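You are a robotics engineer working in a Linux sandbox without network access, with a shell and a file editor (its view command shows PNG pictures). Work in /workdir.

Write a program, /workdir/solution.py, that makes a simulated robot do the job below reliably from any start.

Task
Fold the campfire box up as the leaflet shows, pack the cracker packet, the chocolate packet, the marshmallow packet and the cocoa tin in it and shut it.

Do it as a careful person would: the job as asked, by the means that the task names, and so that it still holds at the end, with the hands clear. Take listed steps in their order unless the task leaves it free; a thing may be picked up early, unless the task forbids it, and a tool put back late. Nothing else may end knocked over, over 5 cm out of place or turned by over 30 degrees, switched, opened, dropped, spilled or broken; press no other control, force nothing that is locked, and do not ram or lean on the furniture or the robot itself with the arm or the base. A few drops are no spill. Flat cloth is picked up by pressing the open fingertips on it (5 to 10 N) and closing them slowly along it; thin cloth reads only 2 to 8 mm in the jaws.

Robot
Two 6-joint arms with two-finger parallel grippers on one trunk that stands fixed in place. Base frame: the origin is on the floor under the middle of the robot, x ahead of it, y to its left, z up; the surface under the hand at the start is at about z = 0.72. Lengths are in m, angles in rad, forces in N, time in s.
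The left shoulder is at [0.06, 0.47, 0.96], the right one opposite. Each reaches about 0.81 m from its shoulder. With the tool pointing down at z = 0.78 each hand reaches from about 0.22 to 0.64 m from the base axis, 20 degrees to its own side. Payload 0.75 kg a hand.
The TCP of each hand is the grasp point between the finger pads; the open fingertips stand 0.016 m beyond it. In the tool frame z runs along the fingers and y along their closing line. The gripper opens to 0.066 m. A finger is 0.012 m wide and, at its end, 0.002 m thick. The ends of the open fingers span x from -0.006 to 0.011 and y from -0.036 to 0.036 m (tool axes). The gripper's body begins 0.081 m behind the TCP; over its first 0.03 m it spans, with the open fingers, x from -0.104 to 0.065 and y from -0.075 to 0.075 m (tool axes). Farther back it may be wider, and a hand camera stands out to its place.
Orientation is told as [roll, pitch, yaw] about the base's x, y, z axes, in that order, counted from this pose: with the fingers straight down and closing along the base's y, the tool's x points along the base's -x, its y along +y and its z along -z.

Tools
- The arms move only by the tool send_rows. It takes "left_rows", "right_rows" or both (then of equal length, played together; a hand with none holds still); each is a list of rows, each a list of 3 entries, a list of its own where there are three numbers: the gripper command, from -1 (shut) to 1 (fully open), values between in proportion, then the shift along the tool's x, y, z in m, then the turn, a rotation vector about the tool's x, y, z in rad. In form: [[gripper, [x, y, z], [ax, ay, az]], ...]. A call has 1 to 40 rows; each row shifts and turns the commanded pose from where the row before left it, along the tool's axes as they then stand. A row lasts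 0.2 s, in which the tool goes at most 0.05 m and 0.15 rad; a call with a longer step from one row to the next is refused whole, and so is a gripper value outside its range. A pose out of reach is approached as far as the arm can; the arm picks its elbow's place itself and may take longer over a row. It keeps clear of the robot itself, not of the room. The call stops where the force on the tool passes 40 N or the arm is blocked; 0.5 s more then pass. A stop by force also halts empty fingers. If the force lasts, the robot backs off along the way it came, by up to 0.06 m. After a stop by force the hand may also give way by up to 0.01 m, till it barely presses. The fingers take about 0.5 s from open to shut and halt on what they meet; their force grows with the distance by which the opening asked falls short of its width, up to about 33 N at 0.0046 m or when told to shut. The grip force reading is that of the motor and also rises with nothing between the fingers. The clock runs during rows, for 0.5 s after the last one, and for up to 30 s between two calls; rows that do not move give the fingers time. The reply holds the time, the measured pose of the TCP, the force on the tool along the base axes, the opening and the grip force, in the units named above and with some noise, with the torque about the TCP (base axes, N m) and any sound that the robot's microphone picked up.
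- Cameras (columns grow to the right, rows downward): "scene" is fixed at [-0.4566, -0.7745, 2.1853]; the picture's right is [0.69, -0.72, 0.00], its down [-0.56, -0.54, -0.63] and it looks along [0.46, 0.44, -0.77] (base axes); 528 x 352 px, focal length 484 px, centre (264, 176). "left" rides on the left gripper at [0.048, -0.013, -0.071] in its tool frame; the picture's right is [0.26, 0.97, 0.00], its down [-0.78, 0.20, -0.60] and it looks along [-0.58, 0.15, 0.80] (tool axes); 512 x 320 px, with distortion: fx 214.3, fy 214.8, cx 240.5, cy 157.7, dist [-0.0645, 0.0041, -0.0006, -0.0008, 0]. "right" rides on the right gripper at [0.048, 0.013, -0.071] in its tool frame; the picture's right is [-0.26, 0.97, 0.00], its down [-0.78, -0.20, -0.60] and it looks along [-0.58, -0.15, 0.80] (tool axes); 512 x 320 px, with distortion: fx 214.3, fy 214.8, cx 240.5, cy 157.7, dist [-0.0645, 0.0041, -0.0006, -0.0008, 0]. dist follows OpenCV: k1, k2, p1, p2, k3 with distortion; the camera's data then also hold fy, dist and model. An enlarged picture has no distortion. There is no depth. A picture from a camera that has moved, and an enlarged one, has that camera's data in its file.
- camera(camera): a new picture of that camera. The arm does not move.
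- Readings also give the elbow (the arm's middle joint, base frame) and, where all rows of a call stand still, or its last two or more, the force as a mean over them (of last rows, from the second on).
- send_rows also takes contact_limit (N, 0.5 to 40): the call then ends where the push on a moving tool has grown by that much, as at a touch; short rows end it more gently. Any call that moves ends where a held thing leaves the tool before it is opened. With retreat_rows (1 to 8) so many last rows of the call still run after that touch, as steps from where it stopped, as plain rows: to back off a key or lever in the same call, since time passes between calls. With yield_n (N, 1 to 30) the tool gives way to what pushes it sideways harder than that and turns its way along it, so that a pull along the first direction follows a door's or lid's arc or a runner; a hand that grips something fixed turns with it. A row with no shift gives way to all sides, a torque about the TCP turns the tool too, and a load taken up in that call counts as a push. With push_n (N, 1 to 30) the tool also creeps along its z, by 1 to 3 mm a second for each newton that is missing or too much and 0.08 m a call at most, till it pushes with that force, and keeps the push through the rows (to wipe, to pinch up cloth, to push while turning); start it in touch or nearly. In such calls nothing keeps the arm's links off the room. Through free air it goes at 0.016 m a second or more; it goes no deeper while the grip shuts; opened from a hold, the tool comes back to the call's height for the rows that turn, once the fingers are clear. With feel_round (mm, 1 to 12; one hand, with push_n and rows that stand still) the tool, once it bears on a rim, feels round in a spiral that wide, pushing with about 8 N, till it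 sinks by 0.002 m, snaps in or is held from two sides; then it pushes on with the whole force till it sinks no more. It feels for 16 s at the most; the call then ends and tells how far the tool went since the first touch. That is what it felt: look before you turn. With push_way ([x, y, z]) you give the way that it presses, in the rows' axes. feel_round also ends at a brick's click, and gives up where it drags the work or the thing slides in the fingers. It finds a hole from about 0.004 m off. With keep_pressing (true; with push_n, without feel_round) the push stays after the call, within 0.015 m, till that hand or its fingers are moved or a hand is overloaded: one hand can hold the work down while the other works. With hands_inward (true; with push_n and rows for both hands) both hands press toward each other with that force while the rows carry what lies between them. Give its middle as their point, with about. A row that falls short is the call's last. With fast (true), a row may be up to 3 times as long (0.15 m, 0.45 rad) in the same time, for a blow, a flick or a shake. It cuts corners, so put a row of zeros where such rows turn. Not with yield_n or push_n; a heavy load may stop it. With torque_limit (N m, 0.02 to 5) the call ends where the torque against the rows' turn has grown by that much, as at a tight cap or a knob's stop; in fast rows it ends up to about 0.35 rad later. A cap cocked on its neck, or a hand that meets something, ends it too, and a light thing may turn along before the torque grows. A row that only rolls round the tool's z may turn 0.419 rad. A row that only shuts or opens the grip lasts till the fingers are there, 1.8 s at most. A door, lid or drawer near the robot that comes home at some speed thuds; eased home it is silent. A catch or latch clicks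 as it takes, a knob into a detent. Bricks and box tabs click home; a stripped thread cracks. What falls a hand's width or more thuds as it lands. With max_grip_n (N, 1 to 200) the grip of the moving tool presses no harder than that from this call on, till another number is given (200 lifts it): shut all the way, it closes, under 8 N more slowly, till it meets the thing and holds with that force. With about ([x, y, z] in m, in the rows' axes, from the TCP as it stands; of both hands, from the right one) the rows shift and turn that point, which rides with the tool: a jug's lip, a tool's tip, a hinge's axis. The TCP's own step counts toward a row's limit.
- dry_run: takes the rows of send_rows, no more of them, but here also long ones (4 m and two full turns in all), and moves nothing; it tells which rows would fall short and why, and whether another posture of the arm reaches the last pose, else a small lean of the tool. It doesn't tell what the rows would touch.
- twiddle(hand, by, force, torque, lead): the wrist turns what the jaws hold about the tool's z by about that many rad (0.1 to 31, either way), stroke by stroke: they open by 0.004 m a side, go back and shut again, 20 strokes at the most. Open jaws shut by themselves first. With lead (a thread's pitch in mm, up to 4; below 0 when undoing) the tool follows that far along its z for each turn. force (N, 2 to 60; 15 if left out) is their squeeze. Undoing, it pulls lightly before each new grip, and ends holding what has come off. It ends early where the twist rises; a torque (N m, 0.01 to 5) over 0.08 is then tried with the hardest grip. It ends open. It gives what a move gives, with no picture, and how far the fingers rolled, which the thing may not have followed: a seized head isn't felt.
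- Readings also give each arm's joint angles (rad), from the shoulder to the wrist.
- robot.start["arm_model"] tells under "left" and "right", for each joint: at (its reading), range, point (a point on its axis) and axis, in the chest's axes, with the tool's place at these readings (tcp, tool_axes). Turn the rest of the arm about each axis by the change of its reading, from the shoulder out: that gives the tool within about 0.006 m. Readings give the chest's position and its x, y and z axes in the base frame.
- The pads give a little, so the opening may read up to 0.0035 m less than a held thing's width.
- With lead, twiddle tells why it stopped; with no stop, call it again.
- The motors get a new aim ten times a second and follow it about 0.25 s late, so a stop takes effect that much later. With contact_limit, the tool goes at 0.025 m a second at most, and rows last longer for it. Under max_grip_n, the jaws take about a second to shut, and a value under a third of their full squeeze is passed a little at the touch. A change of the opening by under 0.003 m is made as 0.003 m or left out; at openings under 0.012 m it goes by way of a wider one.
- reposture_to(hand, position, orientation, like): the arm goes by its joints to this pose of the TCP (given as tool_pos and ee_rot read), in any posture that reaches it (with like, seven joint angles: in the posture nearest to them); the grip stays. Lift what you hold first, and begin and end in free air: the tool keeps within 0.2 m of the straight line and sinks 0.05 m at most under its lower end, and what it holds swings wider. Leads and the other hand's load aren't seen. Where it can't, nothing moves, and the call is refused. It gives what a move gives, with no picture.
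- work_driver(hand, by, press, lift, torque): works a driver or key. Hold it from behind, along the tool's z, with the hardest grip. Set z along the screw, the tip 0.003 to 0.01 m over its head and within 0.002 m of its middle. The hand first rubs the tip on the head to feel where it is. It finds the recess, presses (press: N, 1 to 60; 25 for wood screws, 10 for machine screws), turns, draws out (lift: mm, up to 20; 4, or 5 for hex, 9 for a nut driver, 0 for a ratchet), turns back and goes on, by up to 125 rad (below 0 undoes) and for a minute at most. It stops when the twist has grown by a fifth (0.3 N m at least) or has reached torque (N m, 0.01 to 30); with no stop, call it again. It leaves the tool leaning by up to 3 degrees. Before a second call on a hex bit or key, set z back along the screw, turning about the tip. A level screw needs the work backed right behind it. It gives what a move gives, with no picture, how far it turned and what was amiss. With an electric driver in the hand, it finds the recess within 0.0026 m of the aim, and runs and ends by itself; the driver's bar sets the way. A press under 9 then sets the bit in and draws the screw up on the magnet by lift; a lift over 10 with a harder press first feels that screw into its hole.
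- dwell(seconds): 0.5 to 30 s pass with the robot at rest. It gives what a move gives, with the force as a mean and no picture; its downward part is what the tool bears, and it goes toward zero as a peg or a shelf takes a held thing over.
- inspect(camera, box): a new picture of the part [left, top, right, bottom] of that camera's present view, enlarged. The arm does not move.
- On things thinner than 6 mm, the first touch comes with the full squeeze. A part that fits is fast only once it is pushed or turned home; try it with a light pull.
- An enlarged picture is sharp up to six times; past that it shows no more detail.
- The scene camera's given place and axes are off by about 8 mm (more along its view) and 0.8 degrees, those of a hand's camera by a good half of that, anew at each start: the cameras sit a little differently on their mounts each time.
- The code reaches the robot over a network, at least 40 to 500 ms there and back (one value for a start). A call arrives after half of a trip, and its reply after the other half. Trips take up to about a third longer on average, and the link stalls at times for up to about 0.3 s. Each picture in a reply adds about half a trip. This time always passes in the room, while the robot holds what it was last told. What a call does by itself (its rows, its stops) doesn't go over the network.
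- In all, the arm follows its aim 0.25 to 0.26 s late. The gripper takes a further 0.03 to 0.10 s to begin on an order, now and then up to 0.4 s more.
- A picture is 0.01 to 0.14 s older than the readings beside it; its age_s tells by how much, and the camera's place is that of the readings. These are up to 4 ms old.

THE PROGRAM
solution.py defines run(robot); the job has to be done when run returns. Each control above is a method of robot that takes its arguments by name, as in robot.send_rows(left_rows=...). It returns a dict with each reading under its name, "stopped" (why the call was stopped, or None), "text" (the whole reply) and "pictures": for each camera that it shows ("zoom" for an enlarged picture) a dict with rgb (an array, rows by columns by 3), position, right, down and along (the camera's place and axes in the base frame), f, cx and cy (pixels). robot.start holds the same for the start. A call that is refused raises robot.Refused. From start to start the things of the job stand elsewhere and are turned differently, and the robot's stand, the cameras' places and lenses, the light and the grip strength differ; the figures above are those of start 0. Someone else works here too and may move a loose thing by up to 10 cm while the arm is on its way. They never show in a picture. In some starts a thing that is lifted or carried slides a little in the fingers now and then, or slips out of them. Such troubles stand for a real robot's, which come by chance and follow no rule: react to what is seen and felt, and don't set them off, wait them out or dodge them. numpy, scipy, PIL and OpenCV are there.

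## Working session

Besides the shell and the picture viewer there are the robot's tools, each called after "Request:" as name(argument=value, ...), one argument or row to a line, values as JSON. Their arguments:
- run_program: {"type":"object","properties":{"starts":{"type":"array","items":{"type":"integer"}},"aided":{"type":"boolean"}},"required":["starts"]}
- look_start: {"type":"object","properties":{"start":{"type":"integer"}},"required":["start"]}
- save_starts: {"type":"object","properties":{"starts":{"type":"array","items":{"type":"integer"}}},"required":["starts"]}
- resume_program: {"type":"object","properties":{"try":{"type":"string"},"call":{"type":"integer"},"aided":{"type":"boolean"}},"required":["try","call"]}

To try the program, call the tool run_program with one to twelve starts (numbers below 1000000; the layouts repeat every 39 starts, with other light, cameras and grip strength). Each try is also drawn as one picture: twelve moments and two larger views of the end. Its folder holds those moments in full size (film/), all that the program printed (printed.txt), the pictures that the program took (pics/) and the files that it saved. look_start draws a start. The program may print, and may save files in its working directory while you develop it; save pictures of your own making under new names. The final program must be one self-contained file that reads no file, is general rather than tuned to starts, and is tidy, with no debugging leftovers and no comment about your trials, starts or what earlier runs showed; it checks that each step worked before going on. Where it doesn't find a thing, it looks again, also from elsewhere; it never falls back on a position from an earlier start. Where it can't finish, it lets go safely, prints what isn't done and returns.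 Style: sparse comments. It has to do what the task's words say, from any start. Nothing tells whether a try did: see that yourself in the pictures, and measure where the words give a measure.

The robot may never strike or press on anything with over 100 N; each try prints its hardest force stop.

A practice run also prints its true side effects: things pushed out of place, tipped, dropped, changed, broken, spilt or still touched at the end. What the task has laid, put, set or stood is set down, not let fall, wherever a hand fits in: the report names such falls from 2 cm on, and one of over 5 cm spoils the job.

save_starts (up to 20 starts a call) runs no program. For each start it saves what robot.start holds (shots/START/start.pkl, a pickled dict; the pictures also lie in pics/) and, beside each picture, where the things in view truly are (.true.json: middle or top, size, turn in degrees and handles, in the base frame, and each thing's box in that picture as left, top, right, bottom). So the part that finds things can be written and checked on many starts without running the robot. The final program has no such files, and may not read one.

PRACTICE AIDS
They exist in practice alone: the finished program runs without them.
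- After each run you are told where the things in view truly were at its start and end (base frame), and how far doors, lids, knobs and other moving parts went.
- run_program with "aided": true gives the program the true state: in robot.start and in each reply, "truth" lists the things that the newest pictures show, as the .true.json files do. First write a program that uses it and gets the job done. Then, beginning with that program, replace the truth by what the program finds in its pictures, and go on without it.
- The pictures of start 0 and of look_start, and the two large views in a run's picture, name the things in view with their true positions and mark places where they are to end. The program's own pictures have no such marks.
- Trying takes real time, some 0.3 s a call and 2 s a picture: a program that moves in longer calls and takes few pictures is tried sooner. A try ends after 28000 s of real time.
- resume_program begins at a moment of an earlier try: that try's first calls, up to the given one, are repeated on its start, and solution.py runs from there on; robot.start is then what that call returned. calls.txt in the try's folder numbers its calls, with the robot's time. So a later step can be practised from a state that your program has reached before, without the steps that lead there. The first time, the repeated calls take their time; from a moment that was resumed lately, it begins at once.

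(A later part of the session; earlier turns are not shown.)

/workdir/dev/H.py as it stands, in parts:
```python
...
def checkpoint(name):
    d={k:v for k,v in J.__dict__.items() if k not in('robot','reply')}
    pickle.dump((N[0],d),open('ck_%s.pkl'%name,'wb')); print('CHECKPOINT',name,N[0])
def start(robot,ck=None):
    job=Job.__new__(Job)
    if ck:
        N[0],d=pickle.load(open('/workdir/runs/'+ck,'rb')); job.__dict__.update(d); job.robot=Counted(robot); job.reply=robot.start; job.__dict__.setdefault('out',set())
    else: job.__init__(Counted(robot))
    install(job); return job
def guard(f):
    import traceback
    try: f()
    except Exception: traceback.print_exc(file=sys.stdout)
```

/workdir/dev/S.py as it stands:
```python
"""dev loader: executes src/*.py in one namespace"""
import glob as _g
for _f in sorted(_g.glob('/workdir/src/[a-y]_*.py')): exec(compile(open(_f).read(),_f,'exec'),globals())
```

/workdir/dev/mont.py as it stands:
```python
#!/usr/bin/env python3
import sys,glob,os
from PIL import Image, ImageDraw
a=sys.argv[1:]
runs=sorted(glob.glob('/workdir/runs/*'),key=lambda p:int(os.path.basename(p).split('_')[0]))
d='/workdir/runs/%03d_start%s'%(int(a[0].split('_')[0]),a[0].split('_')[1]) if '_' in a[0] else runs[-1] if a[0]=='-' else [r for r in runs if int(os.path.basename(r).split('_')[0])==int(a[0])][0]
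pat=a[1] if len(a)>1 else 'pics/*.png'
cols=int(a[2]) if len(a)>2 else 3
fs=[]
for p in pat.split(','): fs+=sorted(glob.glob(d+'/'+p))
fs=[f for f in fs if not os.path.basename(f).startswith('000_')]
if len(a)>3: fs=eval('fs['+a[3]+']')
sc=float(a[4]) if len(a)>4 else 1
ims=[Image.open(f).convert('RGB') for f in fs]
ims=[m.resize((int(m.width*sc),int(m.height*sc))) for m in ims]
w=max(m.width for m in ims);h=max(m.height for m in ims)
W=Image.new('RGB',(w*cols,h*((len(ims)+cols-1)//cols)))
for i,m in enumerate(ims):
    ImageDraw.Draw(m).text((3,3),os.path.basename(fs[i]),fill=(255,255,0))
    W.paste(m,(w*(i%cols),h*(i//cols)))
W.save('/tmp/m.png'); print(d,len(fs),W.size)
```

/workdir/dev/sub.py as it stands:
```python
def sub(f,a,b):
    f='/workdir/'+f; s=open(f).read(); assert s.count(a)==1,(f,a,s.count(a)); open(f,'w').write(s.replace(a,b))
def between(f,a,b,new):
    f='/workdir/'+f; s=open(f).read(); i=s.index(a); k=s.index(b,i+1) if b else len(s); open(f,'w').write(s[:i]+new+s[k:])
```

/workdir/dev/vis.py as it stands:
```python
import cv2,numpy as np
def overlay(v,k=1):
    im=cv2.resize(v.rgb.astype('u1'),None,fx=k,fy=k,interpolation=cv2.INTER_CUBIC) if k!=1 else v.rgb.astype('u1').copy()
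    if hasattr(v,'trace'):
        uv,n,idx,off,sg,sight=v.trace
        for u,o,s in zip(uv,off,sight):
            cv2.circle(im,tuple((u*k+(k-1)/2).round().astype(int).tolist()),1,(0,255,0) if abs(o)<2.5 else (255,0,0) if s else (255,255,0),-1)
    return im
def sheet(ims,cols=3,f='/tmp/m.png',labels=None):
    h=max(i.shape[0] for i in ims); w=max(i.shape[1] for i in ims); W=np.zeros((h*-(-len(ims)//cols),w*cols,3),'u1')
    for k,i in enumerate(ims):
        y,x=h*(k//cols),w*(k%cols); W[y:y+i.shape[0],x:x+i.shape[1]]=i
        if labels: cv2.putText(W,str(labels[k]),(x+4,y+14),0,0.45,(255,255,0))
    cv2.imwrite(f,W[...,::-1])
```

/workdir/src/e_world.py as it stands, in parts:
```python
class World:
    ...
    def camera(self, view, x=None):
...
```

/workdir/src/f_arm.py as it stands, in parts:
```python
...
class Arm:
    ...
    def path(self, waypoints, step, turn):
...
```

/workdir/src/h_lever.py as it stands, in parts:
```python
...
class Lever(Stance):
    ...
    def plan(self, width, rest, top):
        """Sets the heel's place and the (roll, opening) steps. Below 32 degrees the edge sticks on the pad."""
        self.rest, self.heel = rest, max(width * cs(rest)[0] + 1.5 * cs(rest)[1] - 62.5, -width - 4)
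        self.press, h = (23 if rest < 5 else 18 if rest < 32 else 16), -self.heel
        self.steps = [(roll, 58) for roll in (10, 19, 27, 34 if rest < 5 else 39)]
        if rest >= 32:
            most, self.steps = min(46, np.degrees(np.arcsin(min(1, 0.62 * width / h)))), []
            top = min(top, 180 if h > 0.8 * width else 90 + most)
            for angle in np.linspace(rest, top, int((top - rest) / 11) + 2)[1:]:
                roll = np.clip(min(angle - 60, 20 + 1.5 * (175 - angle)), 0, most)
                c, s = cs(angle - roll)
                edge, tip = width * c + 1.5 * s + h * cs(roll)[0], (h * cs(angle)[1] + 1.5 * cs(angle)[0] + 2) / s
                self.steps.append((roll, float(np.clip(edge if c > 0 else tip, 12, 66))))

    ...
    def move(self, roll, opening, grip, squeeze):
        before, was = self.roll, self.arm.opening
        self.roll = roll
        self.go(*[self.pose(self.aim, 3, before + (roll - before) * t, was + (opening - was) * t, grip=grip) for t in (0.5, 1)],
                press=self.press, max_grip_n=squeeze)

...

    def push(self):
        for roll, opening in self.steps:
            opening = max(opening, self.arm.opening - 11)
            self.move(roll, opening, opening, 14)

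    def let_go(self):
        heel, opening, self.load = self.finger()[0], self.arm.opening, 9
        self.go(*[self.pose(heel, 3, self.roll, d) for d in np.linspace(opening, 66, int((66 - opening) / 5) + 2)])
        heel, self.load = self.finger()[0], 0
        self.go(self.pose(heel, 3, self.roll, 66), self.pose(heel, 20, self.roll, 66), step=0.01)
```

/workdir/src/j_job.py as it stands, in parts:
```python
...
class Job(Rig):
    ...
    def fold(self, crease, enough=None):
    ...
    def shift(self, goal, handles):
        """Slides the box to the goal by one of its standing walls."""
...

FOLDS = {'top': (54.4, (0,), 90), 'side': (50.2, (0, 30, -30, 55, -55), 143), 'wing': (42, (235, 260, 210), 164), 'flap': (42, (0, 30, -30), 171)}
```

```bash
cd /workdir; dev/o | grep -v ' seat \| move \|let_go' | sed 's/lbe=[0-9]* //; s/rbe=[0-9]* //' | cut -c1-200 | tail -n +9
```

```text
#372 744 travel:park r[-316 -194 231] e[0.4 0.9 1.2] F[0 6 0] o66 iw=13 lfe=80 ls=74 wt=1 b[5 1 0]  
#373 752 travel:hold l[-3 -110 14] e[-3.1 -1.7 -0.2] F[-8 10 4] o0 iw=13 lfe=80 ls=74 rfe=88 rs=67 wt=1 b[5 1 0]  
#374 753 hold l[-3 -109 6] e[-2.7 -1.3 1.6] F[-8 13 25] o0 iw=13 lfe=80 ls=74 rfe=88 rs=67 wt=1 b[5 0 0]  
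#375 758 travel:curl r[29 -196 12] e[-1.0 -1.6 -0.8] F[-4 -1 4] o26 iw=13 lfe=80 ls=74 rfe=88 rs=67 wt=1 b[6 0 0]  
  VIEW 376 right ok n50 1.00 top=12 ls=73 lfe=88 rs=67 rfe=89 | iw=13 lbe=84 lfe=80 ls=74 rbe=87 rfe=88 rs=67 wt=1 b[6 -0 0]
#377 760 trace r[31 -197 12] e[0.6 -1.8 -0.9] F[-2 -1 4] o26 iw=13 lfe=80 ls=74 rfe=88 rs=67 wt=1 b[6 -0 0]  
#378 761 trace r[28 -183 13] e[-1.9 -1.4 -1.0] F[-4 -3 5] o26 iw=13 lfe=80 ls=74 rfe=88 rs=67 wt=1 b[6 -0 0]  
#379 762 trace r[30 -174 13] e[-1.4 -1.7 -0.8] F[-5 -3 3] o26 iw=13 lfe=80 ls=74 rfe=88 rs=67 wt=1 b[6 -0 0]  
#380 763 trace r[31 -170 19] e[-0.1 -3.4 -3.8] F[1 -1 -7] o26 iw=18 lfe=80 ls=74 rfe=88 rs=67 wt=4 b[6 -0 0]  
#381 764 trace r[31 -166 29] e[0.8 -3.8 -5.1] F[3 1 -7] o26 iw=25 lfe=80 ls=74 rfe=88 rs=67 wt=8 b[6 -0 0]  
#382 765 trace r[31 -161 37] e[1.0 -5.9 -6.9] F[-0 -1 -9] o26 iw=31 lfe=80 ls=74 rfe=88 rs=67 wt=13 b[6 -0 0]  
#383 766 trace r[30 -155 44] e[1.3 -9.5 -8.4] F[1 -2 -9] o27 iw=34 lfe=80 ls=74 rfe=88 rs=67 wt=20 b[6 -0 0]  
#384 767 trace r[31 -143 51] e[1.7 -8.7 -7.0] F[0 -4 -7] o27 iw=40 lfe=80 ls=74 rfe=88 rs=67 wt=34 b[6 -0 0]  
#385 768 trace r[31 -135 53] e[2.3 -8.7 -6.0] F[-4 -7 1] o27 iw=40 lfe=80 ls=74 rfe=88 rs=67 wt=46 b[6 -0 0]  
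#386 769 curl r[30 -160 37] e[0.4 -0.3 -1.0] F[2 1 3] o26 iw=21 lfe=80 ls=74 rfe=88 rs=67 wt=23 b[6 -0 0]  
#387 772 lift_off l[-2 -111 24] e[-0.4 -0.7 -1.2] F[10 -12 -8] o0 iw=20 lfe=80 ls=74 rfe=88 rs=67 wt=23 b[6 -0 0]  
#388 780 travel:hold l[2 45 14] e[1.6 0.3 -0.3] F[1 -0 1] o0 iw=20 lfe=80 ls=74 rfe=88 rs=67 wt=22 b[5 -0 -1]  
#389 781 hold l[-0 48 4] e[-0.0 2.6 0.1] F[-7 8 24] o0 iw=20 lfe=80 ls=74 rfe=88 rs=67 wt=22 b[5 -0 -1]  
#390 782 trace r[29 -153 42] e[-0.6 -3.8 -4.8] F[-0 -2 -6] o26 fw=5 iw=21 lfe=80 ls=74 rfe=88 rs=67 wt=24 b[5 -0 -1]  
#391 784 trace r[31 -141 49] e[0.9 -7.1 -5.4] F[-1 -4 -6] o26 fw=8 iw=29 lfe=80 ls=74 rfe=88 rs=67 wt=35 b[5 -0 -1]  
#392 785 trace r[32 -130 53] e[2.9 -8.8 -3.9] F[-7 -8 5] o26 fw=10 iw=37 lfe=80 ls=74 rfe=88 rs=67 wt=46 b[6 -0 -1]  
#393 786 trace r[36 -119 53] e[7.8 -10.2 -1.8] F[-6 -8 5] o26 fw=11 iw=38 lfe=80 ls=74 rfe=88 rs=67 wt=63 b[6 -0 -1]  
#394 787 trace r[36 -113 49] e[12.3 -11.8 -0.7] F[-2 -7 5] o26 fw=9 iw=38 lfe=80 ls=74 rfe=88 rs=67 wt=76 b[6 -0 -1]  
#395 788 trace r[31 -103 46] e[11.0 -8.6 0.5] F[-1 -6 4] o26 fw=6 iw=37 lfe=80 ls=74 rfe=88 rs=67 wt=95 b[6 -0 -1]  
#396 791 curl r[30 -198 33] e[0.4 -0.8 -2.1] F[4 1 -4] o26 iw=14 lfe=80 ls=74 rfe=88 rs=67 wt=35 b[6 -1 -1]  
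CHECKPOINT curl 396
#397 793 travel:roll_in r[-2 -143 32] e[-2.1 -1.2 -0.8] F[-5 -4 4] o66 iw=15 lfe=80 ls=74 rfe=88 rs=67 wt=39 b[6 -1 -1]  
  VIEW 398 right ok n64 0.98 top=30 inner=26 ls=73 lfe=88 rs=67 rfe=89 | iw=15 lbe=84 lfe=80 ls=74 rbe=87 rfe=88 rs=67 wt=39 b[6 -1 -1]
#399 794 trace r[-1 -142 30] e[-0.9 -0.6 -2.1] F[-5 -3 4] o66 iw=15 lfe=80 ls=74 rfe=88 rs=67 wt=39 b[6 -1 -1]  
#400 795 trace r[-0 -130 27] e[-1.1 -0.8 -1.6] F[-4 -4 4] o66 iw=15 lfe=80 ls=74 rfe=88 rs=67 wt=39 b[6 -1 -1]  
#401 796 trace r[-1 -120 27] e[-1.6 -1.2 -1.7] F[-5 -4 4] o66 iw=15 lfe=80 ls=74 rfe=88 rs=67 wt=39 b[6 -1 -1]  
#402 797 trace r[2 -116 26] e[0.5 -4.0 -2.9] F[-5 -5 4] o66 iw=15 lfe=80 ls=74 rfe=88 rs=67 wt=39 b[6 -1 -1]  
#403 798 trace r[2 -114 28] e[1.6 -7.7 -6.9] F[0 -3 -6] o66 fw=4 iw=15 lfe=80 ls=74 rfe=88 rs=67 wt=42 b[6 -1 -1]  
#404 799 trace r[3 -111 35] e[4.2 -14.2 -10.7] F[0 -6 -8] o66 fw=14 iw=15 lfe=80 ls=74 rfe=88 rs=67 wt=42 b[6 -1 -1]  
#405 800 trace r[3 -98 51] e[6.2 -11.7 -7.3] F[2 -5 -6] o66 fw=39 iw=15 lfe=80 ls=74 rfe=88 rs=67 wt=42 b[6 -1 -1]  
#406 801 trace r[3 -91 58] e[8.5 -11.2 -7.1] F[4 -3 -8] o66 fw=50 iw=15 lfe=80 ls=74 rfe=88 rs=67 wt=42 b[6 -1 -1]  
#407 802 trace r[1 -83 64] e[9.0 -10.9 -6.3] F[3 -3 -6] o66 fw=65 iw=15 lfe=81 ls=74 rfe=88 rs=67 wt=42 b[6 -1 -1]  
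#408 803 trace r[0 -73 68] e[8.9 -10.1 -5.4] F[-2 -6 -3] o66 fw=79 iw=15 lfe=86 ls=72 rfe=89 rs=67 wt=42 b[6 -1 -1]  
#409 806 roll_in r[-0 -168 62] e[-0.2 -0.1 -2.7] F[6 4 -6] o66 fw=32 iw=15 lfe=80 ls=72 rfe=88 rs=67 wt=42 b[6 -1 -1]  
#410 807 trace r[-2 -149 55] e[-2.1 -0.8 -1.3] F[-5 -3 4] o37 fw=32 iw=15 lfe=80 ls=72 rfe=88 rs=67 wt=42 b[6 -1 -1]  
#411 808 trace r[2 -130 56] e[0.2 -2.2 -1.4] F[-5 -4 3] o37 fw=44 iw=18 lfe=80 ls=72 rfe=88 rs=67 wt=49 b[6 -1 -1]  
#412 810 trace r[3 -110 57] e[2.3 -3.5 -0.7] F[-4 -5 4] o37 fw=56 iw=20 lfe=80 ls=72 rfe=88 rs=67 wt=57 b[6 -1 -1]  
#413 811 trace r[1 -96 56] e[2.9 -3.7 -0.7] F[-5 -5 4] o37 fw=64 iw=21 lfe=81 ls=72 rfe=88 rs=67 wt=62 b[6 -1 -1]  
#414 812 trace r[2 -88 56] e[4.1 -5.4 -1.1] F[-5 -7 6] o37 fw=73 iw=21 lfe=91 ls=72 rfe=96 rs=67 wt=59 b[6 -1 -1]  
#415 813 trace r[2 -78 57] e[5.4 -6.6 -1.9] F[-5 -8 2] o37 fw=85 iw=20 lfe=102 ls=72 rfe=107 rs=67 wt=49 b[7 -1 -1]  
#416 814 trace r[2 -73 57] e[6.7 -4.5 0.7] F[1 -2 -4] o37 fw=91 iw=20 lfe=111 ls=74 rfe=116 rs=69 wt=49 b[7 -1 -1]  
#417 815 trace r[2 -70 56] e[7.8 -0.7 5.2] F[-4 -6 6] o37 fw=95 iw=20 lfe=118 ls=76 rfe=124 rs=72 wt=49 b[7 -1 -1]  
#418 816 trace r[2 -69 57] e[9.3 3.1 14.2] F[-6 -9 17] o34 fw=96 iw=24 lfe=120 ls=77 rfe=127 rs=73 wt=49 b[7 -1 -1]  
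#418 816 trace r[2 -69 57] e[9.3 3.1 14.2] F[-6 -9 17] o34 fw=96 iw=24 lfe=120 ls=77 rfe=127 rs=73 wt=49 b[7 -1 -1] ERR the hands would meet 
Traceback (most recent call last):
  File "/workdir/dev/H.py", line 70, in guard
    try: f()
         ~^^
  File "solution.py", line 4, in <lambda>
    j=start(robot,'050_start2/ck_ears.pkl'); guard(lambda:job(j))
                                                          ~~~^^^
  File "solution.py", line 7, in job
    s=j.roll_in(); j.overview(j.world.point(0,-60),0.12); checkpoint('rolled')
  File "/workdir/src/j_job.py", line 236, in roll_in
    self.trace(arm, roll(s))
    ~~~~~~~~~~^^^^^^^^^^^^^^
  File "/workdir/src/g_rig.py", line 52, in trace
    self.go({arm: [(p + lead, R, grip)]}, 0.008, **options)
    ~~~~~~~^^^^^^^^^^^^^^^^^^^^^^^^^^^^^^^^^^^^^^^^^^^^^^^^
  File "/workdir/dev/H.py", line 40, in _go
    if err: raise err
            ^^^^^^^^^
  File "/workdir/dev/H.py", line 28, in _go
    try: go0(self,moves,*a,**k)
         ~~~^^^^^^^^^^^^^^^^^^^
  File "/workdir/src/g_rig.py", line 34, in go
    self.vet(paths)
    ~~~~~~~~^^^^^^^
  File "/workdir/src/g_rig.py", line 21, in vet
    raise Failed('the hands would meet')
S.Failed: the hands would meet
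```

```bash
cd /workdir
ls runs | tr '\n' ' '; echo; grep -v '^ *$' runs/038_start2/out.txt | cut -c1-190 | tail -45
```

```text
003_start10 004_start11 005_start9 006_start9 007_start13 008_start2 009_start2 010_start13 011_start13 011_start2 012_start13 013_start13 014_start13 015_start13 016_start13 016_start130 016_start52 016_start91 017_start13 017_start52 017_start91 018_start13 018_start52 019_start13 020_start13 021_start13 021_start52 022_start13 022_start52 023_start10 023_start49 024_start2 024_start41 025_start2 025_start41 026_start2 026_start41 027_start2 027_start41 028_start2 028_start41 029_start10 029_start49 030_start10 030_start49 031_start10 032_start2 032_start41 033_start2 034_start2 034_start41 034_start80 035_start2 035_start41 036_start2 037_start2 038_start2 039_start2 039_start41 040_start2 040_start41 041_start2 042_start2 043_start2 044_start2 045_start2 046_start2 047_start2 048_start2 049_start2 050_start2 051_start2 052_start2 
56 hold r[55.5 -19.3 3.3] e[0.5 0.7 0.3] F[6 9 19] o0.0 ls=10 box[-1 -0 1] -7 0
66 touch l[56.9 4.3] F[8 7 8]  box[-1 -0 1] -7 0 
68 load l[43.5 4.1] F[15 4 4] ls=5 box[5 -2 1] -9 0 
69 a20 l[43.3 5.2] F[11 -1 -5] ls=6 box[5 -2 1] -9 0 
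70 a30 l[42.2 11.2] F[12 -0 -4] ls=14 box[5 -2 1] -9 0 
71 a40 l[40.1 18.6] F[13 2 -2] ls=23 box[5 -2 1] -9 0 
73 a50 l[38.7 21.5] F[11 2 -5] ls=26 box[5 -2 1] -9 0 
74 a60 l[36.1 26.2] F[18 8 -0] ls=32 box[5 -2 1] -9 0 
75 a70 l[30.0 31.6] F[19 10 6] ls=40 box[9 -4 1] -8 0 
77 a80 l[14.8 39.3] F[12 3 5] ls=64 box[9 -4 1] -8 0 
78 a90 l[-9.1 37.5] F[12 6 3] ls=92 box[9 -4 1] -8 0 
79 a100 m116 T0.28 l[-15.6 36.9] F[12 4 3] ls=103 box[9 -4 1] -8 0 
80 a110 m120 T0.18 l[-17.8 36.3] F[10 5 4] ls=106 box[9 -4 1] -8 0 
81 a120 m124 T0.12 l[-18.8 32.7] F[10 7 6] ls=110 box[9 -4 1] -8 0 gap29
82 a130 m129 T0.10 l[-20.5 29.2] F[10 8 7] ls=115 box[9 -4 1] -8 0 gap24
86 REST l[22.2 26.1] F[-7 -8 -4] ls=61 box[9 -4 1] -8 0 gap24
88 a100 m108 T0.15 l[-9.2 33.9] F[10 6 1] ls=93 box[9 -4 1] -8 0 
89 a110 m113 T0.10 l[-12.2 33.7] F[11 7 4] ls=98 box[9 -4 1] -8 0 
90 a120 m118 T0.08 l[-14.4 31.2] F[10 8 4] ls=103 box[9 -4 1] -8 0 gap29
91 a130 m128 T0.09 l[-19.0 28.2] F[11 7 6] ls=113 box[9 -4 1] -8 0 gap24
92 a140 m137 T0.10 l[-24.1 25.7] F[10 8 6] ls=125 box[9 -4 1] -8 0 gap21
93 a150 m146 T0.12 l[-28.3 22.4] F[11 8 10] lbe=-1 lfe=-1 ls=135 box[9 -4 1] -8 0 gap19
98 REST l[22.1 25.8] F[-7 -8 -5] lbe=-1 lfe=-1 ls=72 box[9 -4 1] -8 0 gap19
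100 a100 m112 T0.15 l[-11.4 34.1] F[10 7 1] lbe=-1 lfe=-1 ls=97 box[9 -4 1] -8 0 
101 a110 m117 T0.08 l[-14.5 33.2] F[9 7 3] lbe=-1 lfe=-1 ls=103 box[9 -4 1] -8 0 
102 a120 m120 T0.04 l[-15.5 31.0] F[9 8 4] lbe=-1 lfe=-1 ls=105 box[9 -4 1] -8 0 gap29
103 a130 m125 T0.04 l[-17.4 28.7] F[10 8 4] lbe=-1 lfe=-1 ls=110 box[9 -4 1] -8 0 gap24
104 a140 m136 T0.06 l[-21.9 24.9] F[10 7 6] lbe=-1 lfe=-1 ls=122 box[9 -4 1] -8 0 gap21
106 a150 m146 T0.09 l[-26.7 21.6] F[8 6 8] lbe=-1 lfe=-1 ls=134 box[9 -4 1] -8 0 gap19
107 a162 m150 T0.12 l[-28.5 19.5] F[14 12 16] lbe=-9 lfe=-9 ls=140 box[9 -4 1] -8 0 gap18
112 REST l[22.6 26.3] F[-7 -6 -5] lbe=-1 lfe=-1 ls=78 box[9 -4 1] -8 0 gap19
114 a100 m113 T0.15 l[-12.3 34.1] F[10 7 2] lbe=-1 lfe=-1 ls=98 box[9 -4 1] -8 0 
115 a110 m116 T0.07 l[-14.2 33.5] F[8 7 3] lbe=-1 lfe=-1 ls=102 box[9 -4 1] -8 0 
116 a120 m120 T0.03 l[-15.3 31.3] F[9 8 4] lbe=-1 lfe=-1 ls=105 box[9 -4 1] -8 0 gap29
117 a130 m126 T0.03 l[-17.6 28.1] F[9 6 4] lbe=-1 lfe=-1 ls=111 box[9 -4 1] -8 0 gap25
118 a140 m136 T0.06 l[-22.7 25.6] F[10 6 5] lbe=-1 lfe=-1 ls=123 box[9 -4 1] -8 0 gap21
119 a150 m144 T0.08 l[-26.6 22.3] F[7 5 7] lbe=-1 lfe=-1 ls=134 box[9 -4 1] -8 0 gap19
120 a160 m149 T0.12 l[-28.6 20.2] F[12 10 14] lbe=-7 lfe=-7 ls=139 box[9 -4 1] -8 0 gap19
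121 a172 m155 T0.18 l[-30.6 17.7] F[16 15 24] lbe=-21 lfe=-21 ls=145 box[9 -4 1] -8 0 gap20
127 REST l[22.4 27.2] F[-7 -7 -5] lbe=-10 lfe=-10 ls=82 box[9 -4 1] -8 0 gap19
```

```bash
cd /workdir; python - <<'E'
import sys; sys.path.insert(0,'dev')
from sub import *
sub('src/h_lever.py',"""            for angle in np.linspace(rest, top, int((top - rest) / 11) + 2)[1:]:
""","""            self.angles = np.linspace(rest, top, int((top - rest) / 11) + 2)[1:]
            for angle in self.angles:
""")
between('src/h_lever.py','    def push(self):','    def let_go(','''    def push(self):
        for angle, (roll, opening) in zip(self.angles, self.steps):
            more = (28 - self.press) * (angle > 135)
            self.press, self.load = self.press + more, self.load + more
            opening = max(opening, self.arm.opening - 11)
            self.move(roll, opening, opening, 200 if angle > 135 else 14)

''')
sub('src/j_job.py',"(0, 30, -30, 55, -55), 143)","(0, 30, -30, 55, -55), 156)")
E
cat > solution.py <<'E'
import sys,os; sys.path.insert(0,'/workdir/dev')
from H import *
def run(robot):
    j=start(robot,'042_start2/ck_drag.pkl'); j.unsure|=set(j.arms.values()); j.out=set(j.arms.values()); guard(lambda:job(j))
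def job(j):
    j.fold(('side',-1),84); checkpoint('s1')
    j.shift(np.array([0.36,-0.16,0]),[('side',-1)]); checkpoint('sh')
    j.fold(('side',1),84); checkpoint('s2')
    j.shift(np.array([0.395,-0.01,0]),[('side',-1),('side',1)]); checkpoint('mid')
E
```

```text
(no output)
```

Request:
resume_program(
  try="042_start2",
  call=35,
  aided=true,
)

```text
start 2: the program ran to its end; ended at 204 s after 67 calls; force stops 0; side effects: none; picture: runs/053_start2/film.png
truly, at the start (base frame, m): campfire box middle [0.41, -0.009, 0.721], turned -7.0 degrees; cracker packet middle [0.58, -0.298, 0.734], turned 128.0 degrees; campfire box inside top [0.411, -0.008, 0.723], turned -7.0 degrees; chocolate packet middle [0.45, -0.364, 0.729], turned -122.0 degrees; marshmallow packet middle [0.596, 0.399, 0.734], turned -98.0 degrees; cocoa tin middle [0.402, 0.413, 0.734], turned 51.0 degrees; campfire box lid flap middle [0.448, 0.309, 0.721], turned to 0.0 degrees (shut 90.0, open 0.0); campfire box lid middle [0.436, 0.207, 0.721], turned to 0.0 degrees (shut 90.0, open 0.0); campfire box left lid wing middle [0.331, 0.223, 0.721], turned to 0.0 degrees (shut 90.0, open 0.0); campfire box left front ear middle [0.282, -0.107, 0.721], turned to -0.0 degrees (shut 90.0, open 0.0); campfire box right lid wing middle [0.542, 0.198, 0.721], turned to 0.0 degrees (shut 90.0, open 0.0); campfire box wall top middle [0.394, -0.149, 0.721], turned to -0.0 degrees (shut 90.0, open 0.0); campfire box front wall middle [0.398, -0.12, 0.721], turned to -0.0 degrees (shut 90.0, open 0.0); campfire box inner wall middle [0.391, -0.176, 0.721], turned to -0.0 degrees (shut 90.0, open 0.0); campfire box back wall middle [0.423, 0.102, 0.721], turned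 to -0.0 degrees (shut 90.0, open 0.0); campfire box left side middle [0.295, 0.004, 0.721], turned to 0.0 degrees (shut 90.0, open 0.0)
truly, at the end (base frame, m): campfire box middle [0.397, -0.132, 0.722], turned -28.0 degrees; cracker packet middle [0.58, -0.298, 0.734], turned 128.0 degrees; campfire box inside top [0.398, -0.131, 0.723], turned -28.0 degrees; chocolate packet middle [0.45, -0.364, 0.729], turned -122.0 degrees; marshmallow packet middle [0.596, 0.399, 0.734], turned -98.0 degrees; cocoa tin middle [0.402, 0.413, 0.734], turned 51.0 degrees; campfire box left side middle [0.309, -0.086, 0.745], turned to 71.1 degrees (shut 90.0, open 0.0); campfire box left front ear middle [0.257, -0.186, 0.745], turned to -0.7 degrees (shut 90.0, open 0.0); campfire box left back ear middle [0.36, 0.012, 0.745], turned to -0.6 degrees (shut 90.0, open 0.0); campfire box front wall middle [0.346, -0.231, 0.722], turned to 0.3 degrees (shut 90.0, open 0.0); campfire box wall top middle [0.332, -0.257, 0.722], turned to -0.2 degrees (shut 90.0, open 0.0); campfire box back wall middle [0.449, -0.033, 0.722], turned to -0.2 degrees (shut 90.0, open 0.0); campfire box inner wall middle [0.32, -0.281, 0.722], turned to -0.1 degrees (shut 90.0, open 0.0); campfire box right side middle [0.501, -0.186, 0.722], turned to 0.0 degrees (shut 90.0, open 0.0); campfire box right front ear middle [0.449, -0.286, 0.722], turned to 1.3 degrees (shut 90.0, open 0.0); campfire box right back ear middle [0.552, -0.088, 0.722], turned to -0.0 degrees (shut 90.0, open 0.0)
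truly, parts that move: campfire box lid flap turns from 90 (shut) to 0 (open) degrees: 0 at the start, 0 to 0 on the way, 0 at the end; campfire box lid turns from 90 (shut) to 0 (open) degrees: 0 at the start, 0 to 0 on the way, -0 at the end; campfire box left lid wing turns from 90 (shut) to 0 (open) degrees: 0 at the start, 0 to 0 on the way, 0 at the end; campfire box left front ear turns from 90 (shut) to 0 (open) degrees: -0 at the start, -0.7 to -0 on the way, -0.7 at the end; campfire box right lid wing turns from 90 (shut) to 0 (open) degrees: 0 at the start, 0 to 0 on the way, 0 at the end; campfire box wall top turns from 90 (shut) to 0 (open) degrees: -0 at the start, -0.2 to -0 on the way, -0.2 at the end; campfire box front wall turns from 90 (shut) to 0 (open) degrees: -0 at the start, -0 to 0.3 on the way, 0.3 at the end; campfire box inner wall turns from 90 (shut) to 0 (open) degrees: -0 at the start, -0.1 to -0 on the way, -0.1 at the end
```

```bash
cd /workdir; dev/o | grep -v ' seat \|travel' | cut -c1-170 | head -120
```

```text
  VIEW 42 right ok n107 0.98  |  b[5 -1 -0]
#43 100 fold r[-111 -0 30] e[1.5 -0.3 -1.0] F[-3 -8 2] o66  b[5 -1 -0]  
#48 106 move r A[-9.5 3.9 -2.6] B[51.7 1.1] o61.2 S9 F[3 -5 25] T-0.00  b[3 -1 -0]  
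#49 107 move r A[-9.5 4.1 9.6] B[49.8 14.1] o60.1 S9 F[5 -9 25] T-1.04 ls=15 b[3 -1 -0]  
#50 109 move r A[-9.6 4.0 18.4] B[46.6 22.7] o59.2 S12 F[6 -9 24] T-0.99 ls=26 b[3 -1 -0]  
#51 111 move r A[-6.4 4.1 26.9] B[42.9 29.1] o55.2 S8 F[7 -10 24] T-0.76 ls=34 b[3 -1 -0]  
#52 112 move r A[-2.2 4.2 33.8] B[40.1 32.4] o50.8 S7 F[10 -13 26] T-0.81 ls=39 b[3 -1 -0]  
#53 114 let_go r A[-2.6 4.5 33.6] B[51.2 40.3] o64.6 S0 F[-2 4 11] T-0.22 ls=15 b[4 0 -0]  
#54 116 let_go r A[-1.1 17.5 34.0] B[53.5 54.4] o66.0 S0 F[-6 9 -6] T0.03 ls=15 b[4 0 -0]  
  VIEW 56 right ok n118 0.98 ls=13 | ls=15 b[4 -1 0]
#57 121 fold r[-111 -2 55] e[0.2 -1.6 -1.0] F[0 -1 3] o66 ls=15 b[4 -1 0]  
#61 128 move r A[-13.6 4.0 -0.3] B[47.9 3.7] o61.5 S9 F[1 -2 20] T-0.61 ls=15 b[4 -1 0]  
#62 128 move r A[-13.6 3.9 -0.1] B[47.9 3.8] o61.5 S8 F[1 -4 19] T-0.63 ls=15 b[4 -1 0]  
#63 130 move r A[-13.6 4.2 9.8] B[45.8 14.5] o60.3 S9 F[3 -7 21] T-0.78 ls=28 b[4 -1 0]  
#64 132 move r A[-13.7 4.4 18.6] B[41.9 23.2] o58.7 S8 F[3 -5 19] T-0.79 ls=40 b[4 -1 0]  
#65 134 move r A[-13.0 4.3 26.3] B[37.6 29.3] o56.5 S6 F[5 -7 21] T-0.80 ls=49 b[4 -1 0]  
#66 136 move r A[-6.8 4.8 38.9] B[31.6 35.8] o49.3 S5 F[4 -5 19] T-0.31 ls=60 b[4 -1 0]  
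#67 138 let_go r A[-7.2 4.8 38.5] B[43.4 45.0] o64.6 S0 F[-5 6 10] T-0.12 ls=29 b[5 -1 0]  
#68 140 let_go r A[-5.6 18.3 39.2] B[45.6 60.0] o66.0 S0 F[-7 11 -6] T0.01 ls=29 b[5 -1 0]  
  VIEW 70 right ok n129 0.99 ls=31 | ls=29 b[5 0 0]
#71 146 fold r[-105 -56 57] e[0.7 -0.5 0.8] F[1 1 3] o66 ls=29 b[5 0 0]  
#75 152 move r A[-18.2 3.8 -0.1] B[42.5 3.7] o60.7 S0 F[2 -3 20] T-0.69 ls=29 b[5 0 0]  
#76 153 move r A[-18.3 3.7 0.1] B[41.8 3.8] o60.1 S7 F[3 -6 20] T-0.64 ls=29 b[5 0 0]  
#77 155 move r A[-18.3 3.6 10.0] B[38.4 13.7] o57.6 S8 F[2 -6 20] T-0.63 ls=44 b[5 0 0]  
#78 156 move r A[-17.4 3.8 18.6] B[33.8 21.0] o54.1 S6 F[3 -7 21] T-0.64 ls=56 b[5 0 0]  
#79 158 move r A[-16.0 4.0 26.8] B[28.5 26.5] o49.9 S6 F[6 -7 20] T-0.56 ls=66 b[5 0 0]  
#80 159 move r A[-14.5 4.4 38.6] B[18.2 30.5] o41.8 S3 F[5 -5 17] T-0.44 ls=86 b[5 0 0]  
#81 161 let_go r A[-16.3 4.6 38.7] B[34.1 44.9] o64.5 S0 F[-4 6 11] T-0.08 ls=41 b[6 0 0]  
#82 162 let_go r A[-15.6 18.4 39.4] B[35.3 60.2] o65.8 S0 F[-6 8 -6] T0.03 ls=41 b[6 0 0]  
  VIEW 84 right ok n127 0.99 ls=40 | ls=41 b[3 -3 0]
#85 168 fold r[-101 -55 57] e[1.0 -0.3 0.8] F[-2 -7 2] o66 ls=41 b[3 -3 0]  
#89 174 move r A[-22.9 3.6 -0.1] B[33.4 3.5] o56.3 S1 F[3 -5 18] T-0.57 ls=47 b[3 -1 0]  
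#90 175 move r A[-22.8 3.6 1.4] B[26.5 4.7] o49.3 S1 F[4 -6 18] T-0.66 ls=57 b[3 -1 0]  
#91 176 move r A[-22.8 3.7 11.9] B[25.1 13.8] o48.9 S0 F[5 -9 19] T-0.71 ls=68 b[3 -1 0]  
#92 178 move r A[-22.9 4.0 22.6] B[22.0 22.7] o48.6 S0 F[6 -8 18] T-0.67 ls=77 b[3 -1 0]  
#93 179 move r A[-22.9 4.1 32.9] B[14.8 28.6] o44.9 S0 F[5 -7 18] T-0.61 ls=90 b[3 -1 0]  
#94 181 move r A[-23.1 4.7 43.7] B[7.0 33.5] o41.7 S0 F[3 -4 17] T-0.35 ls=101 b[3 -1 0]  
#95 183 move r A[-19.9 4.2 46.3] B[3.5 28.7] o33.9 S0 F[7 -9 18] T-0.20 ls=109 b[3 -1 0]  
#96 184 move r A[-19.7 4.5 46.2] B[-2.4 22.6] o25.0 S0 F[9 -9 20] T-0.30 ls=120 b[3 -1 0]  
#97 186 move r A[-18.3 4.0 46.1] B[-8.2 14.4] o14.5 S0 F[15 -16 35] T-0.26 lbe=-1 lfe=-1 ls=134 b[2 -1 0]  
#98 189 let_go r A[-21.6 4.4 45.1] B[24.0 50.2] o64.6 S0 F[-1 2 10] T-0.31 lbe=-1 lfe=-1 ls=72 b[4 0 0]  
#99 191 let_go r A[-21.2 17.1 46.1] B[24.5 64.7] o66.0 S0 F[-7 8 -6] T0.03 bw=-1 lbe=-1 lfe=-1 ls=72 b[4 -2 0 t7]  
  VIEW 102 right BAD n3 0.06 ls=60 | lbe=-1 lfe=-1 ls=71 rfe=1 b[1 -69 -20]
Traceback (most recent call last):
  File "/workdir/dev/H.py", line 70, in guard
    try: f()
         ~^^
  File "solution.py", line 4, in <lambda>
    j=start(robot,'042_start2/ck_drag.pkl'); j.unsure|=set(j.arms.values()); j.out=set(j.arms.values()); guard(lambda:job(j))
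                                                                                                                      ~~~^^^
  File "solution.py", line 6, in job
    j.fold(('side',-1),84); checkpoint('s1')
    ~~~~~~^^^^^^^^^^^^^^^^
  File "/workdir/src/j_job.py", line 82, in fold
    raise Failed(f'cannot make out {crease}')
S.Failed: cannot make out ('side', -1)
```

```bash
cd /workdir; dev/o | tail -18 | head -8 | cut -c1-250; tail -8 runs/053_start2/calls.txt | cut -c1-200; python dev/mont.py 053 'film/*' 3 6:12 1.0; ls runs/053_start2/film
```

```text
#97 186 move r A[-18.3 4.0 46.1] B[-8.2 14.4] o14.5 S0 F[15 -16 35] T-0.26 lbe=-1 lfe=-1 ls=134 b[2 -1 0]  
#98 189 let_go r A[-21.6 4.4 45.1] B[24.0 50.2] o64.6 S0 F[-1 2 10] T-0.31 lbe=-1 lfe=-1 ls=72 b[4 0 0]  
#99 191 let_go r A[-21.2 17.1 46.1] B[24.5 64.7] o66.0 S0 F[-7 8 -6] T0.03 bw=-1 lbe=-1 lfe=-1 ls=72 b[4 -2 0 t7]  
#101 204 travel:fold r[-87 -55 61] e[1.4 0.0 -0.5] F[-0 -0 1] o66 lbe=-1 lfe=-1 ls=71 rfe=1 b[1 -69 -20]  
  VIEW 102 right BAD n3 0.06 ls=60 | lbe=-1 lfe=-1 ls=71 rfe=1 b[1 -69 -20]
Traceback (most recent call last):
  File "/workdir/dev/H.py", line 70, in guard
    try: f()
95 183.0 s send_rows
96 184.0 s send_rows
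97 185.7 s send_rows
98 189.4 s send_rows
99 191.0 s send_rows
100 200.0 s send_rows
101 203.5 s send_rows
102 203.6 s camera
/workdir/runs/053_start2 6 (1920, 800)
00_89s.png
01_94s.png
02_106s.png
03_112s.png
04_119s.png
05_134s.png
06_143s.png
07_161s.png
08_170s.png
09_179s.png
10_200s.png
11_204s.png
```

View /tmp/m.png

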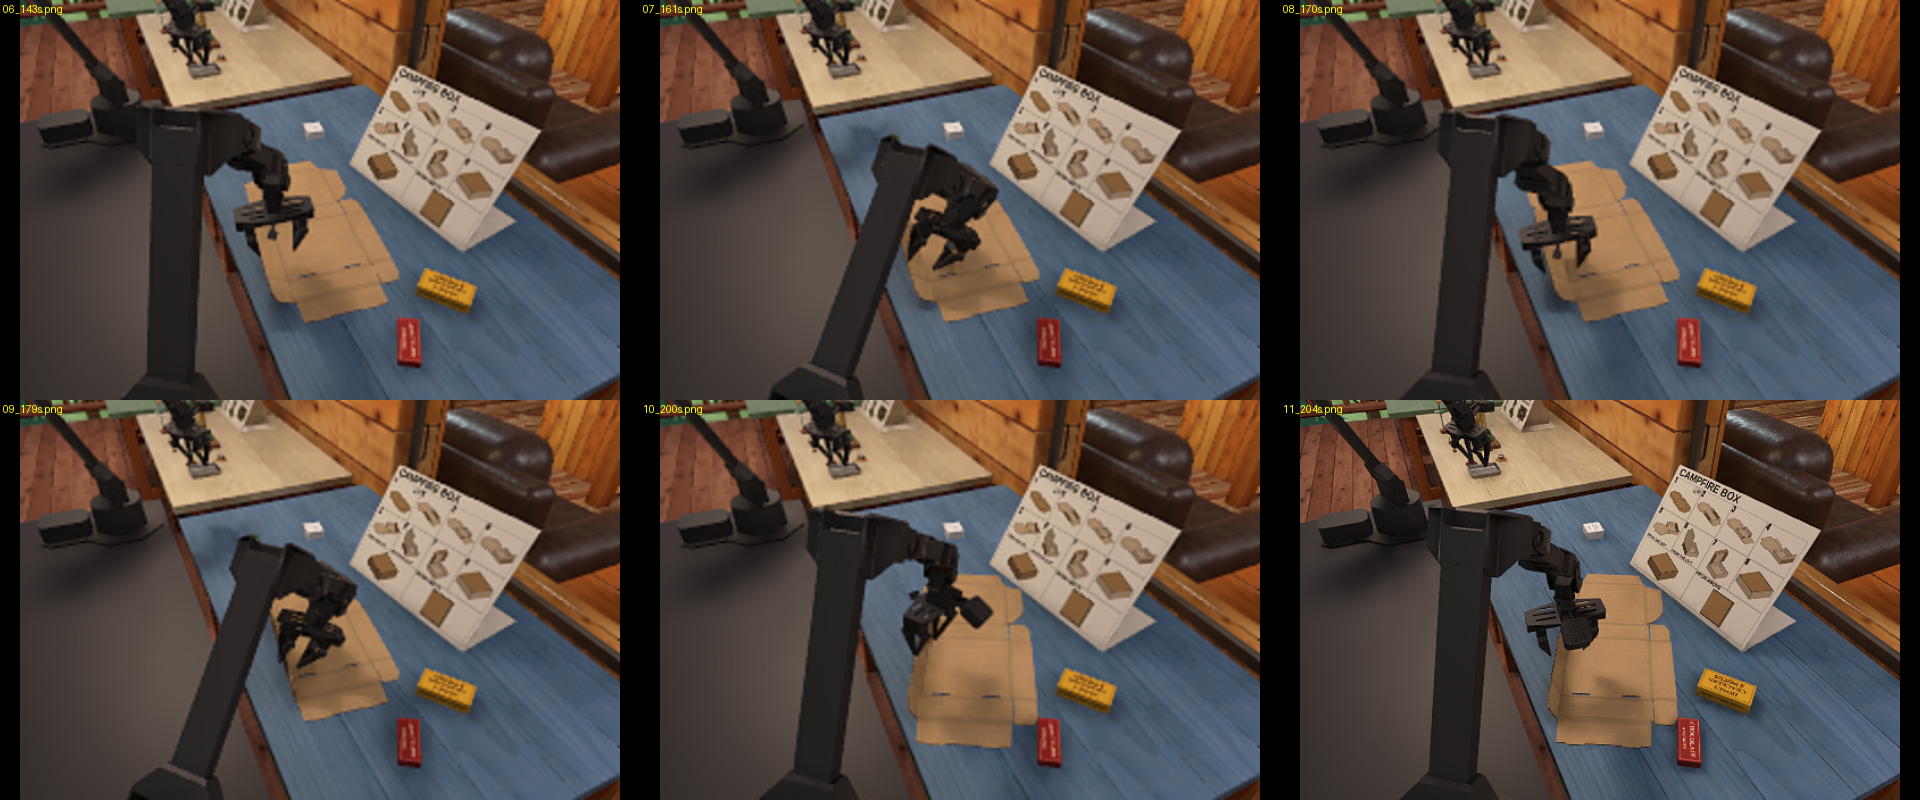

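```bash
cd /workdir; cat > solution.py <<'E'
def run(robot):
    robot.camera(camera='right')
    robot.inspect(camera='scene',box=[190,130,330,270])
    r=robot.dwell(seconds=1)
    print([ (t['name'],t['centre'],t.get('tilt'),t.get('now')) for t in r['truth'] if t['name'] in('campfire box','campfire box left side')])
E
```

```text
(no output)
```

Request:
resume_program(
  try="053_start2",
  call=99,
  aided=true,
)

```text
start 2: the program ran to its end; ended at 193 s after 3 calls; force stops 0; side effects: campfire is still touched; picture: runs/054_start2/film.png
truly, at the start (base frame, m): campfire box middle [0.41, -0.009, 0.721], turned -7.0 degrees; cracker packet middle [0.58, -0.298, 0.734], turned 128.0 degrees; campfire box inside top [0.411, -0.008, 0.723], turned -7.0 degrees; chocolate packet middle [0.45, -0.364, 0.729], turned -122.0 degrees; marshmallow packet middle [0.596, 0.399, 0.734], turned -98.0 degrees; cocoa tin middle [0.402, 0.413, 0.734], turned 51.0 degrees; campfire box lid flap middle [0.448, 0.309, 0.721], turned to 0.0 degrees (shut 90.0, open 0.0); campfire box lid middle [0.436, 0.207, 0.721], turned to 0.0 degrees (shut 90.0, open 0.0); campfire box left lid wing middle [0.331, 0.223, 0.721], turned to 0.0 degrees (shut 90.0, open 0.0); campfire box left front ear middle [0.282, -0.107, 0.721], turned to -0.0 degrees (shut 90.0, open 0.0); campfire box right lid wing middle [0.542, 0.198, 0.721], turned to 0.0 degrees (shut 90.0, open 0.0); campfire box wall top middle [0.394, -0.149, 0.721], turned to -0.0 degrees (shut 90.0, open 0.0); campfire box front wall middle [0.398, -0.12, 0.721], turned to -0.0 degrees (shut 90.0, open 0.0); campfire box inner wall middle [0.391, -0.176, 0.721], turned to -0.0 degrees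 (shut 90.0, open 0.0); campfire box back wall middle [0.423, 0.102, 0.721], turned to -0.0 degrees (shut 90.0, open 0.0); campfire box left side middle [0.295, 0.004, 0.721], turned to 0.0 degrees (shut 90.0, open 0.0)
truly, at the end (base frame, m): campfire box middle [0.408, -0.066, 0.744], turned -8.0 degrees; cracker packet middle [0.58, -0.298, 0.734], turned 128.0 degrees; campfire box inside top [0.408, -0.065, 0.746], turned -8.0 degrees; chocolate packet middle [0.45, -0.364, 0.729], turned -122.0 degrees; marshmallow packet middle [0.596, 0.399, 0.734], turned -98.0 degrees; cocoa tin middle [0.402, 0.413, 0.734], turned 51.0 degrees; campfire box left side middle [0.307, -0.052, 0.754], turned to 72.3 degrees (shut 90.0, open 0.0); campfire box left front ear middle [0.292, -0.164, 0.754], turned to -0.6 degrees (shut 90.0, open 0.0); campfire box front wall middle [0.393, -0.177, 0.745], turned to 0.1 degrees (shut 90.0, open 0.0); campfire box wall top middle [0.389, -0.205, 0.745], turned to 0.0 degrees (shut 90.0, open 0.0); campfire box inner wall middle [0.385, -0.233, 0.746], turned to 0.0 degrees (shut 90.0, open 0.0); campfire box left back ear middle [0.322, 0.058, 0.753], turned to -0.6 degrees (shut 90.0, open 0.0); campfire box back wall middle [0.423, 0.044, 0.743], turned to -0.6 degrees (shut 90.0, open 0.0); campfire box right side middle [0.522, -0.082, 0.762], turned to 0.0 degrees (shut 90.0, open 0.0); campfire box right front ear middle [0.507, -0.193, 0.762], turned to 0.0 degrees (shut 90.0, open 0.0); campfire box left lid wing middle [0.334, 0.167, 0.726], turned to 0.2 degrees (shut 90.0, open 0.0)
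truly, parts that move: campfire box lid flap turns from 90 (shut) to 0 (open) degrees: 0 at the start, 0 to 0 on the way, 0 at the end; campfire box lid turns from 90 (shut) to 0 (open) degrees: 0 at the start, 0 to 0 on the way, -0 at the end; campfire box left lid wing turns from 90 (shut) to 0 (open) degrees: 0 at the start, 0 to 0.2 on the way, 0.2 at the end; campfire box left front ear turns from 90 (shut) to 0 (open) degrees: -0 at the start, -0.7 to -0 on the way, -0.6 at the end; campfire box right lid wing turns from 90 (shut) to 0 (open) degrees: 0 at the start, 0 to 0 on the way, 0 at the end; campfire box wall top turns from 90 (shut) to 0 (open) degrees: -0 at the start, -0 to -0 on the way, 0 at the end; campfire box front wall turns from 90 (shut) to 0 (open) degrees: -0 at the start, -0 to 0.1 on the way, 0.1 at the end; campfire box inner wall turns from 90 (shut) to 0 (open) degrees: -0 at the start, -0 to -0 on the way, 0 at the end
[('campfire box', [0.408, -0.066, 0.744], 8, None), ('campfire box left side', [0.307, -0.052, 0.754], None, 72.3)]
```

View /workdir/runs/054_start2/film.png

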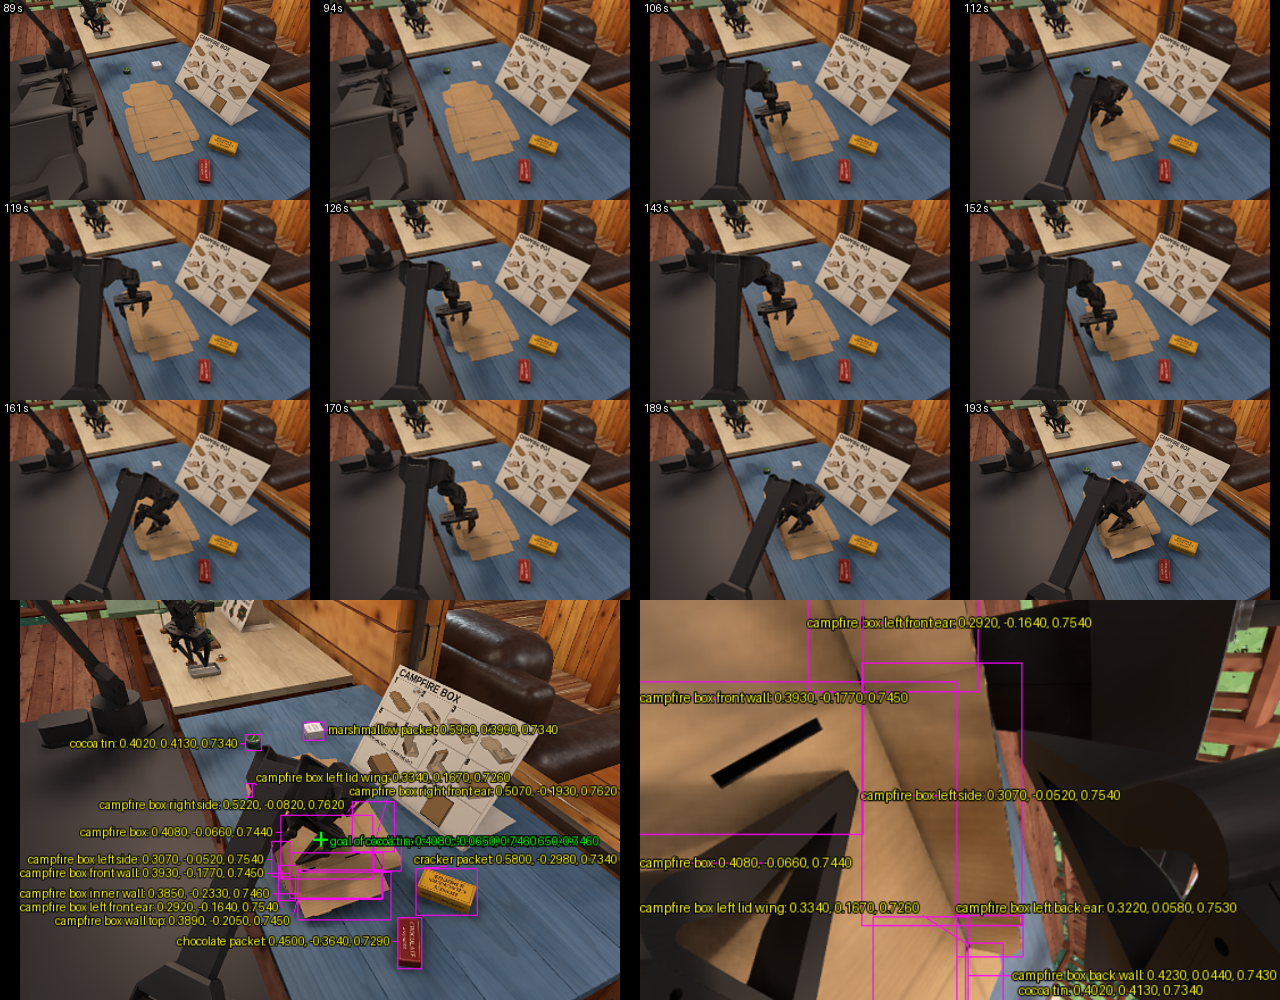

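```bash
cd /workdir; cat > solution.py <<'E'
def run(robot):
    def show(n,r): print(n,r['right_tool_pos'],r['right_ft_force'],r['right_opening'],[(t['centre'],t.get('tilt')) for t in r['truth'] if t['name']=='campfire box'],[t.get('now') for t in r['truth'] if t['name']=='campfire box left side'])
    robot.inspect(camera='right',box=[120,90,240,190])
    show('back',robot.send_rows(right_rows=[[1,[0,0,-0.004],[0,0,0]]]*6))
    robot.inspect(camera='right',box=[120,90,240,190])
    show('back',robot.send_rows(right_rows=[[1,[0,0,-0.006],[0,0,0]]]*6))
    robot.inspect(camera='scene',box=[190,130,330,270])
    robot.camera(camera='left')
E
```

```text
(no output)
```

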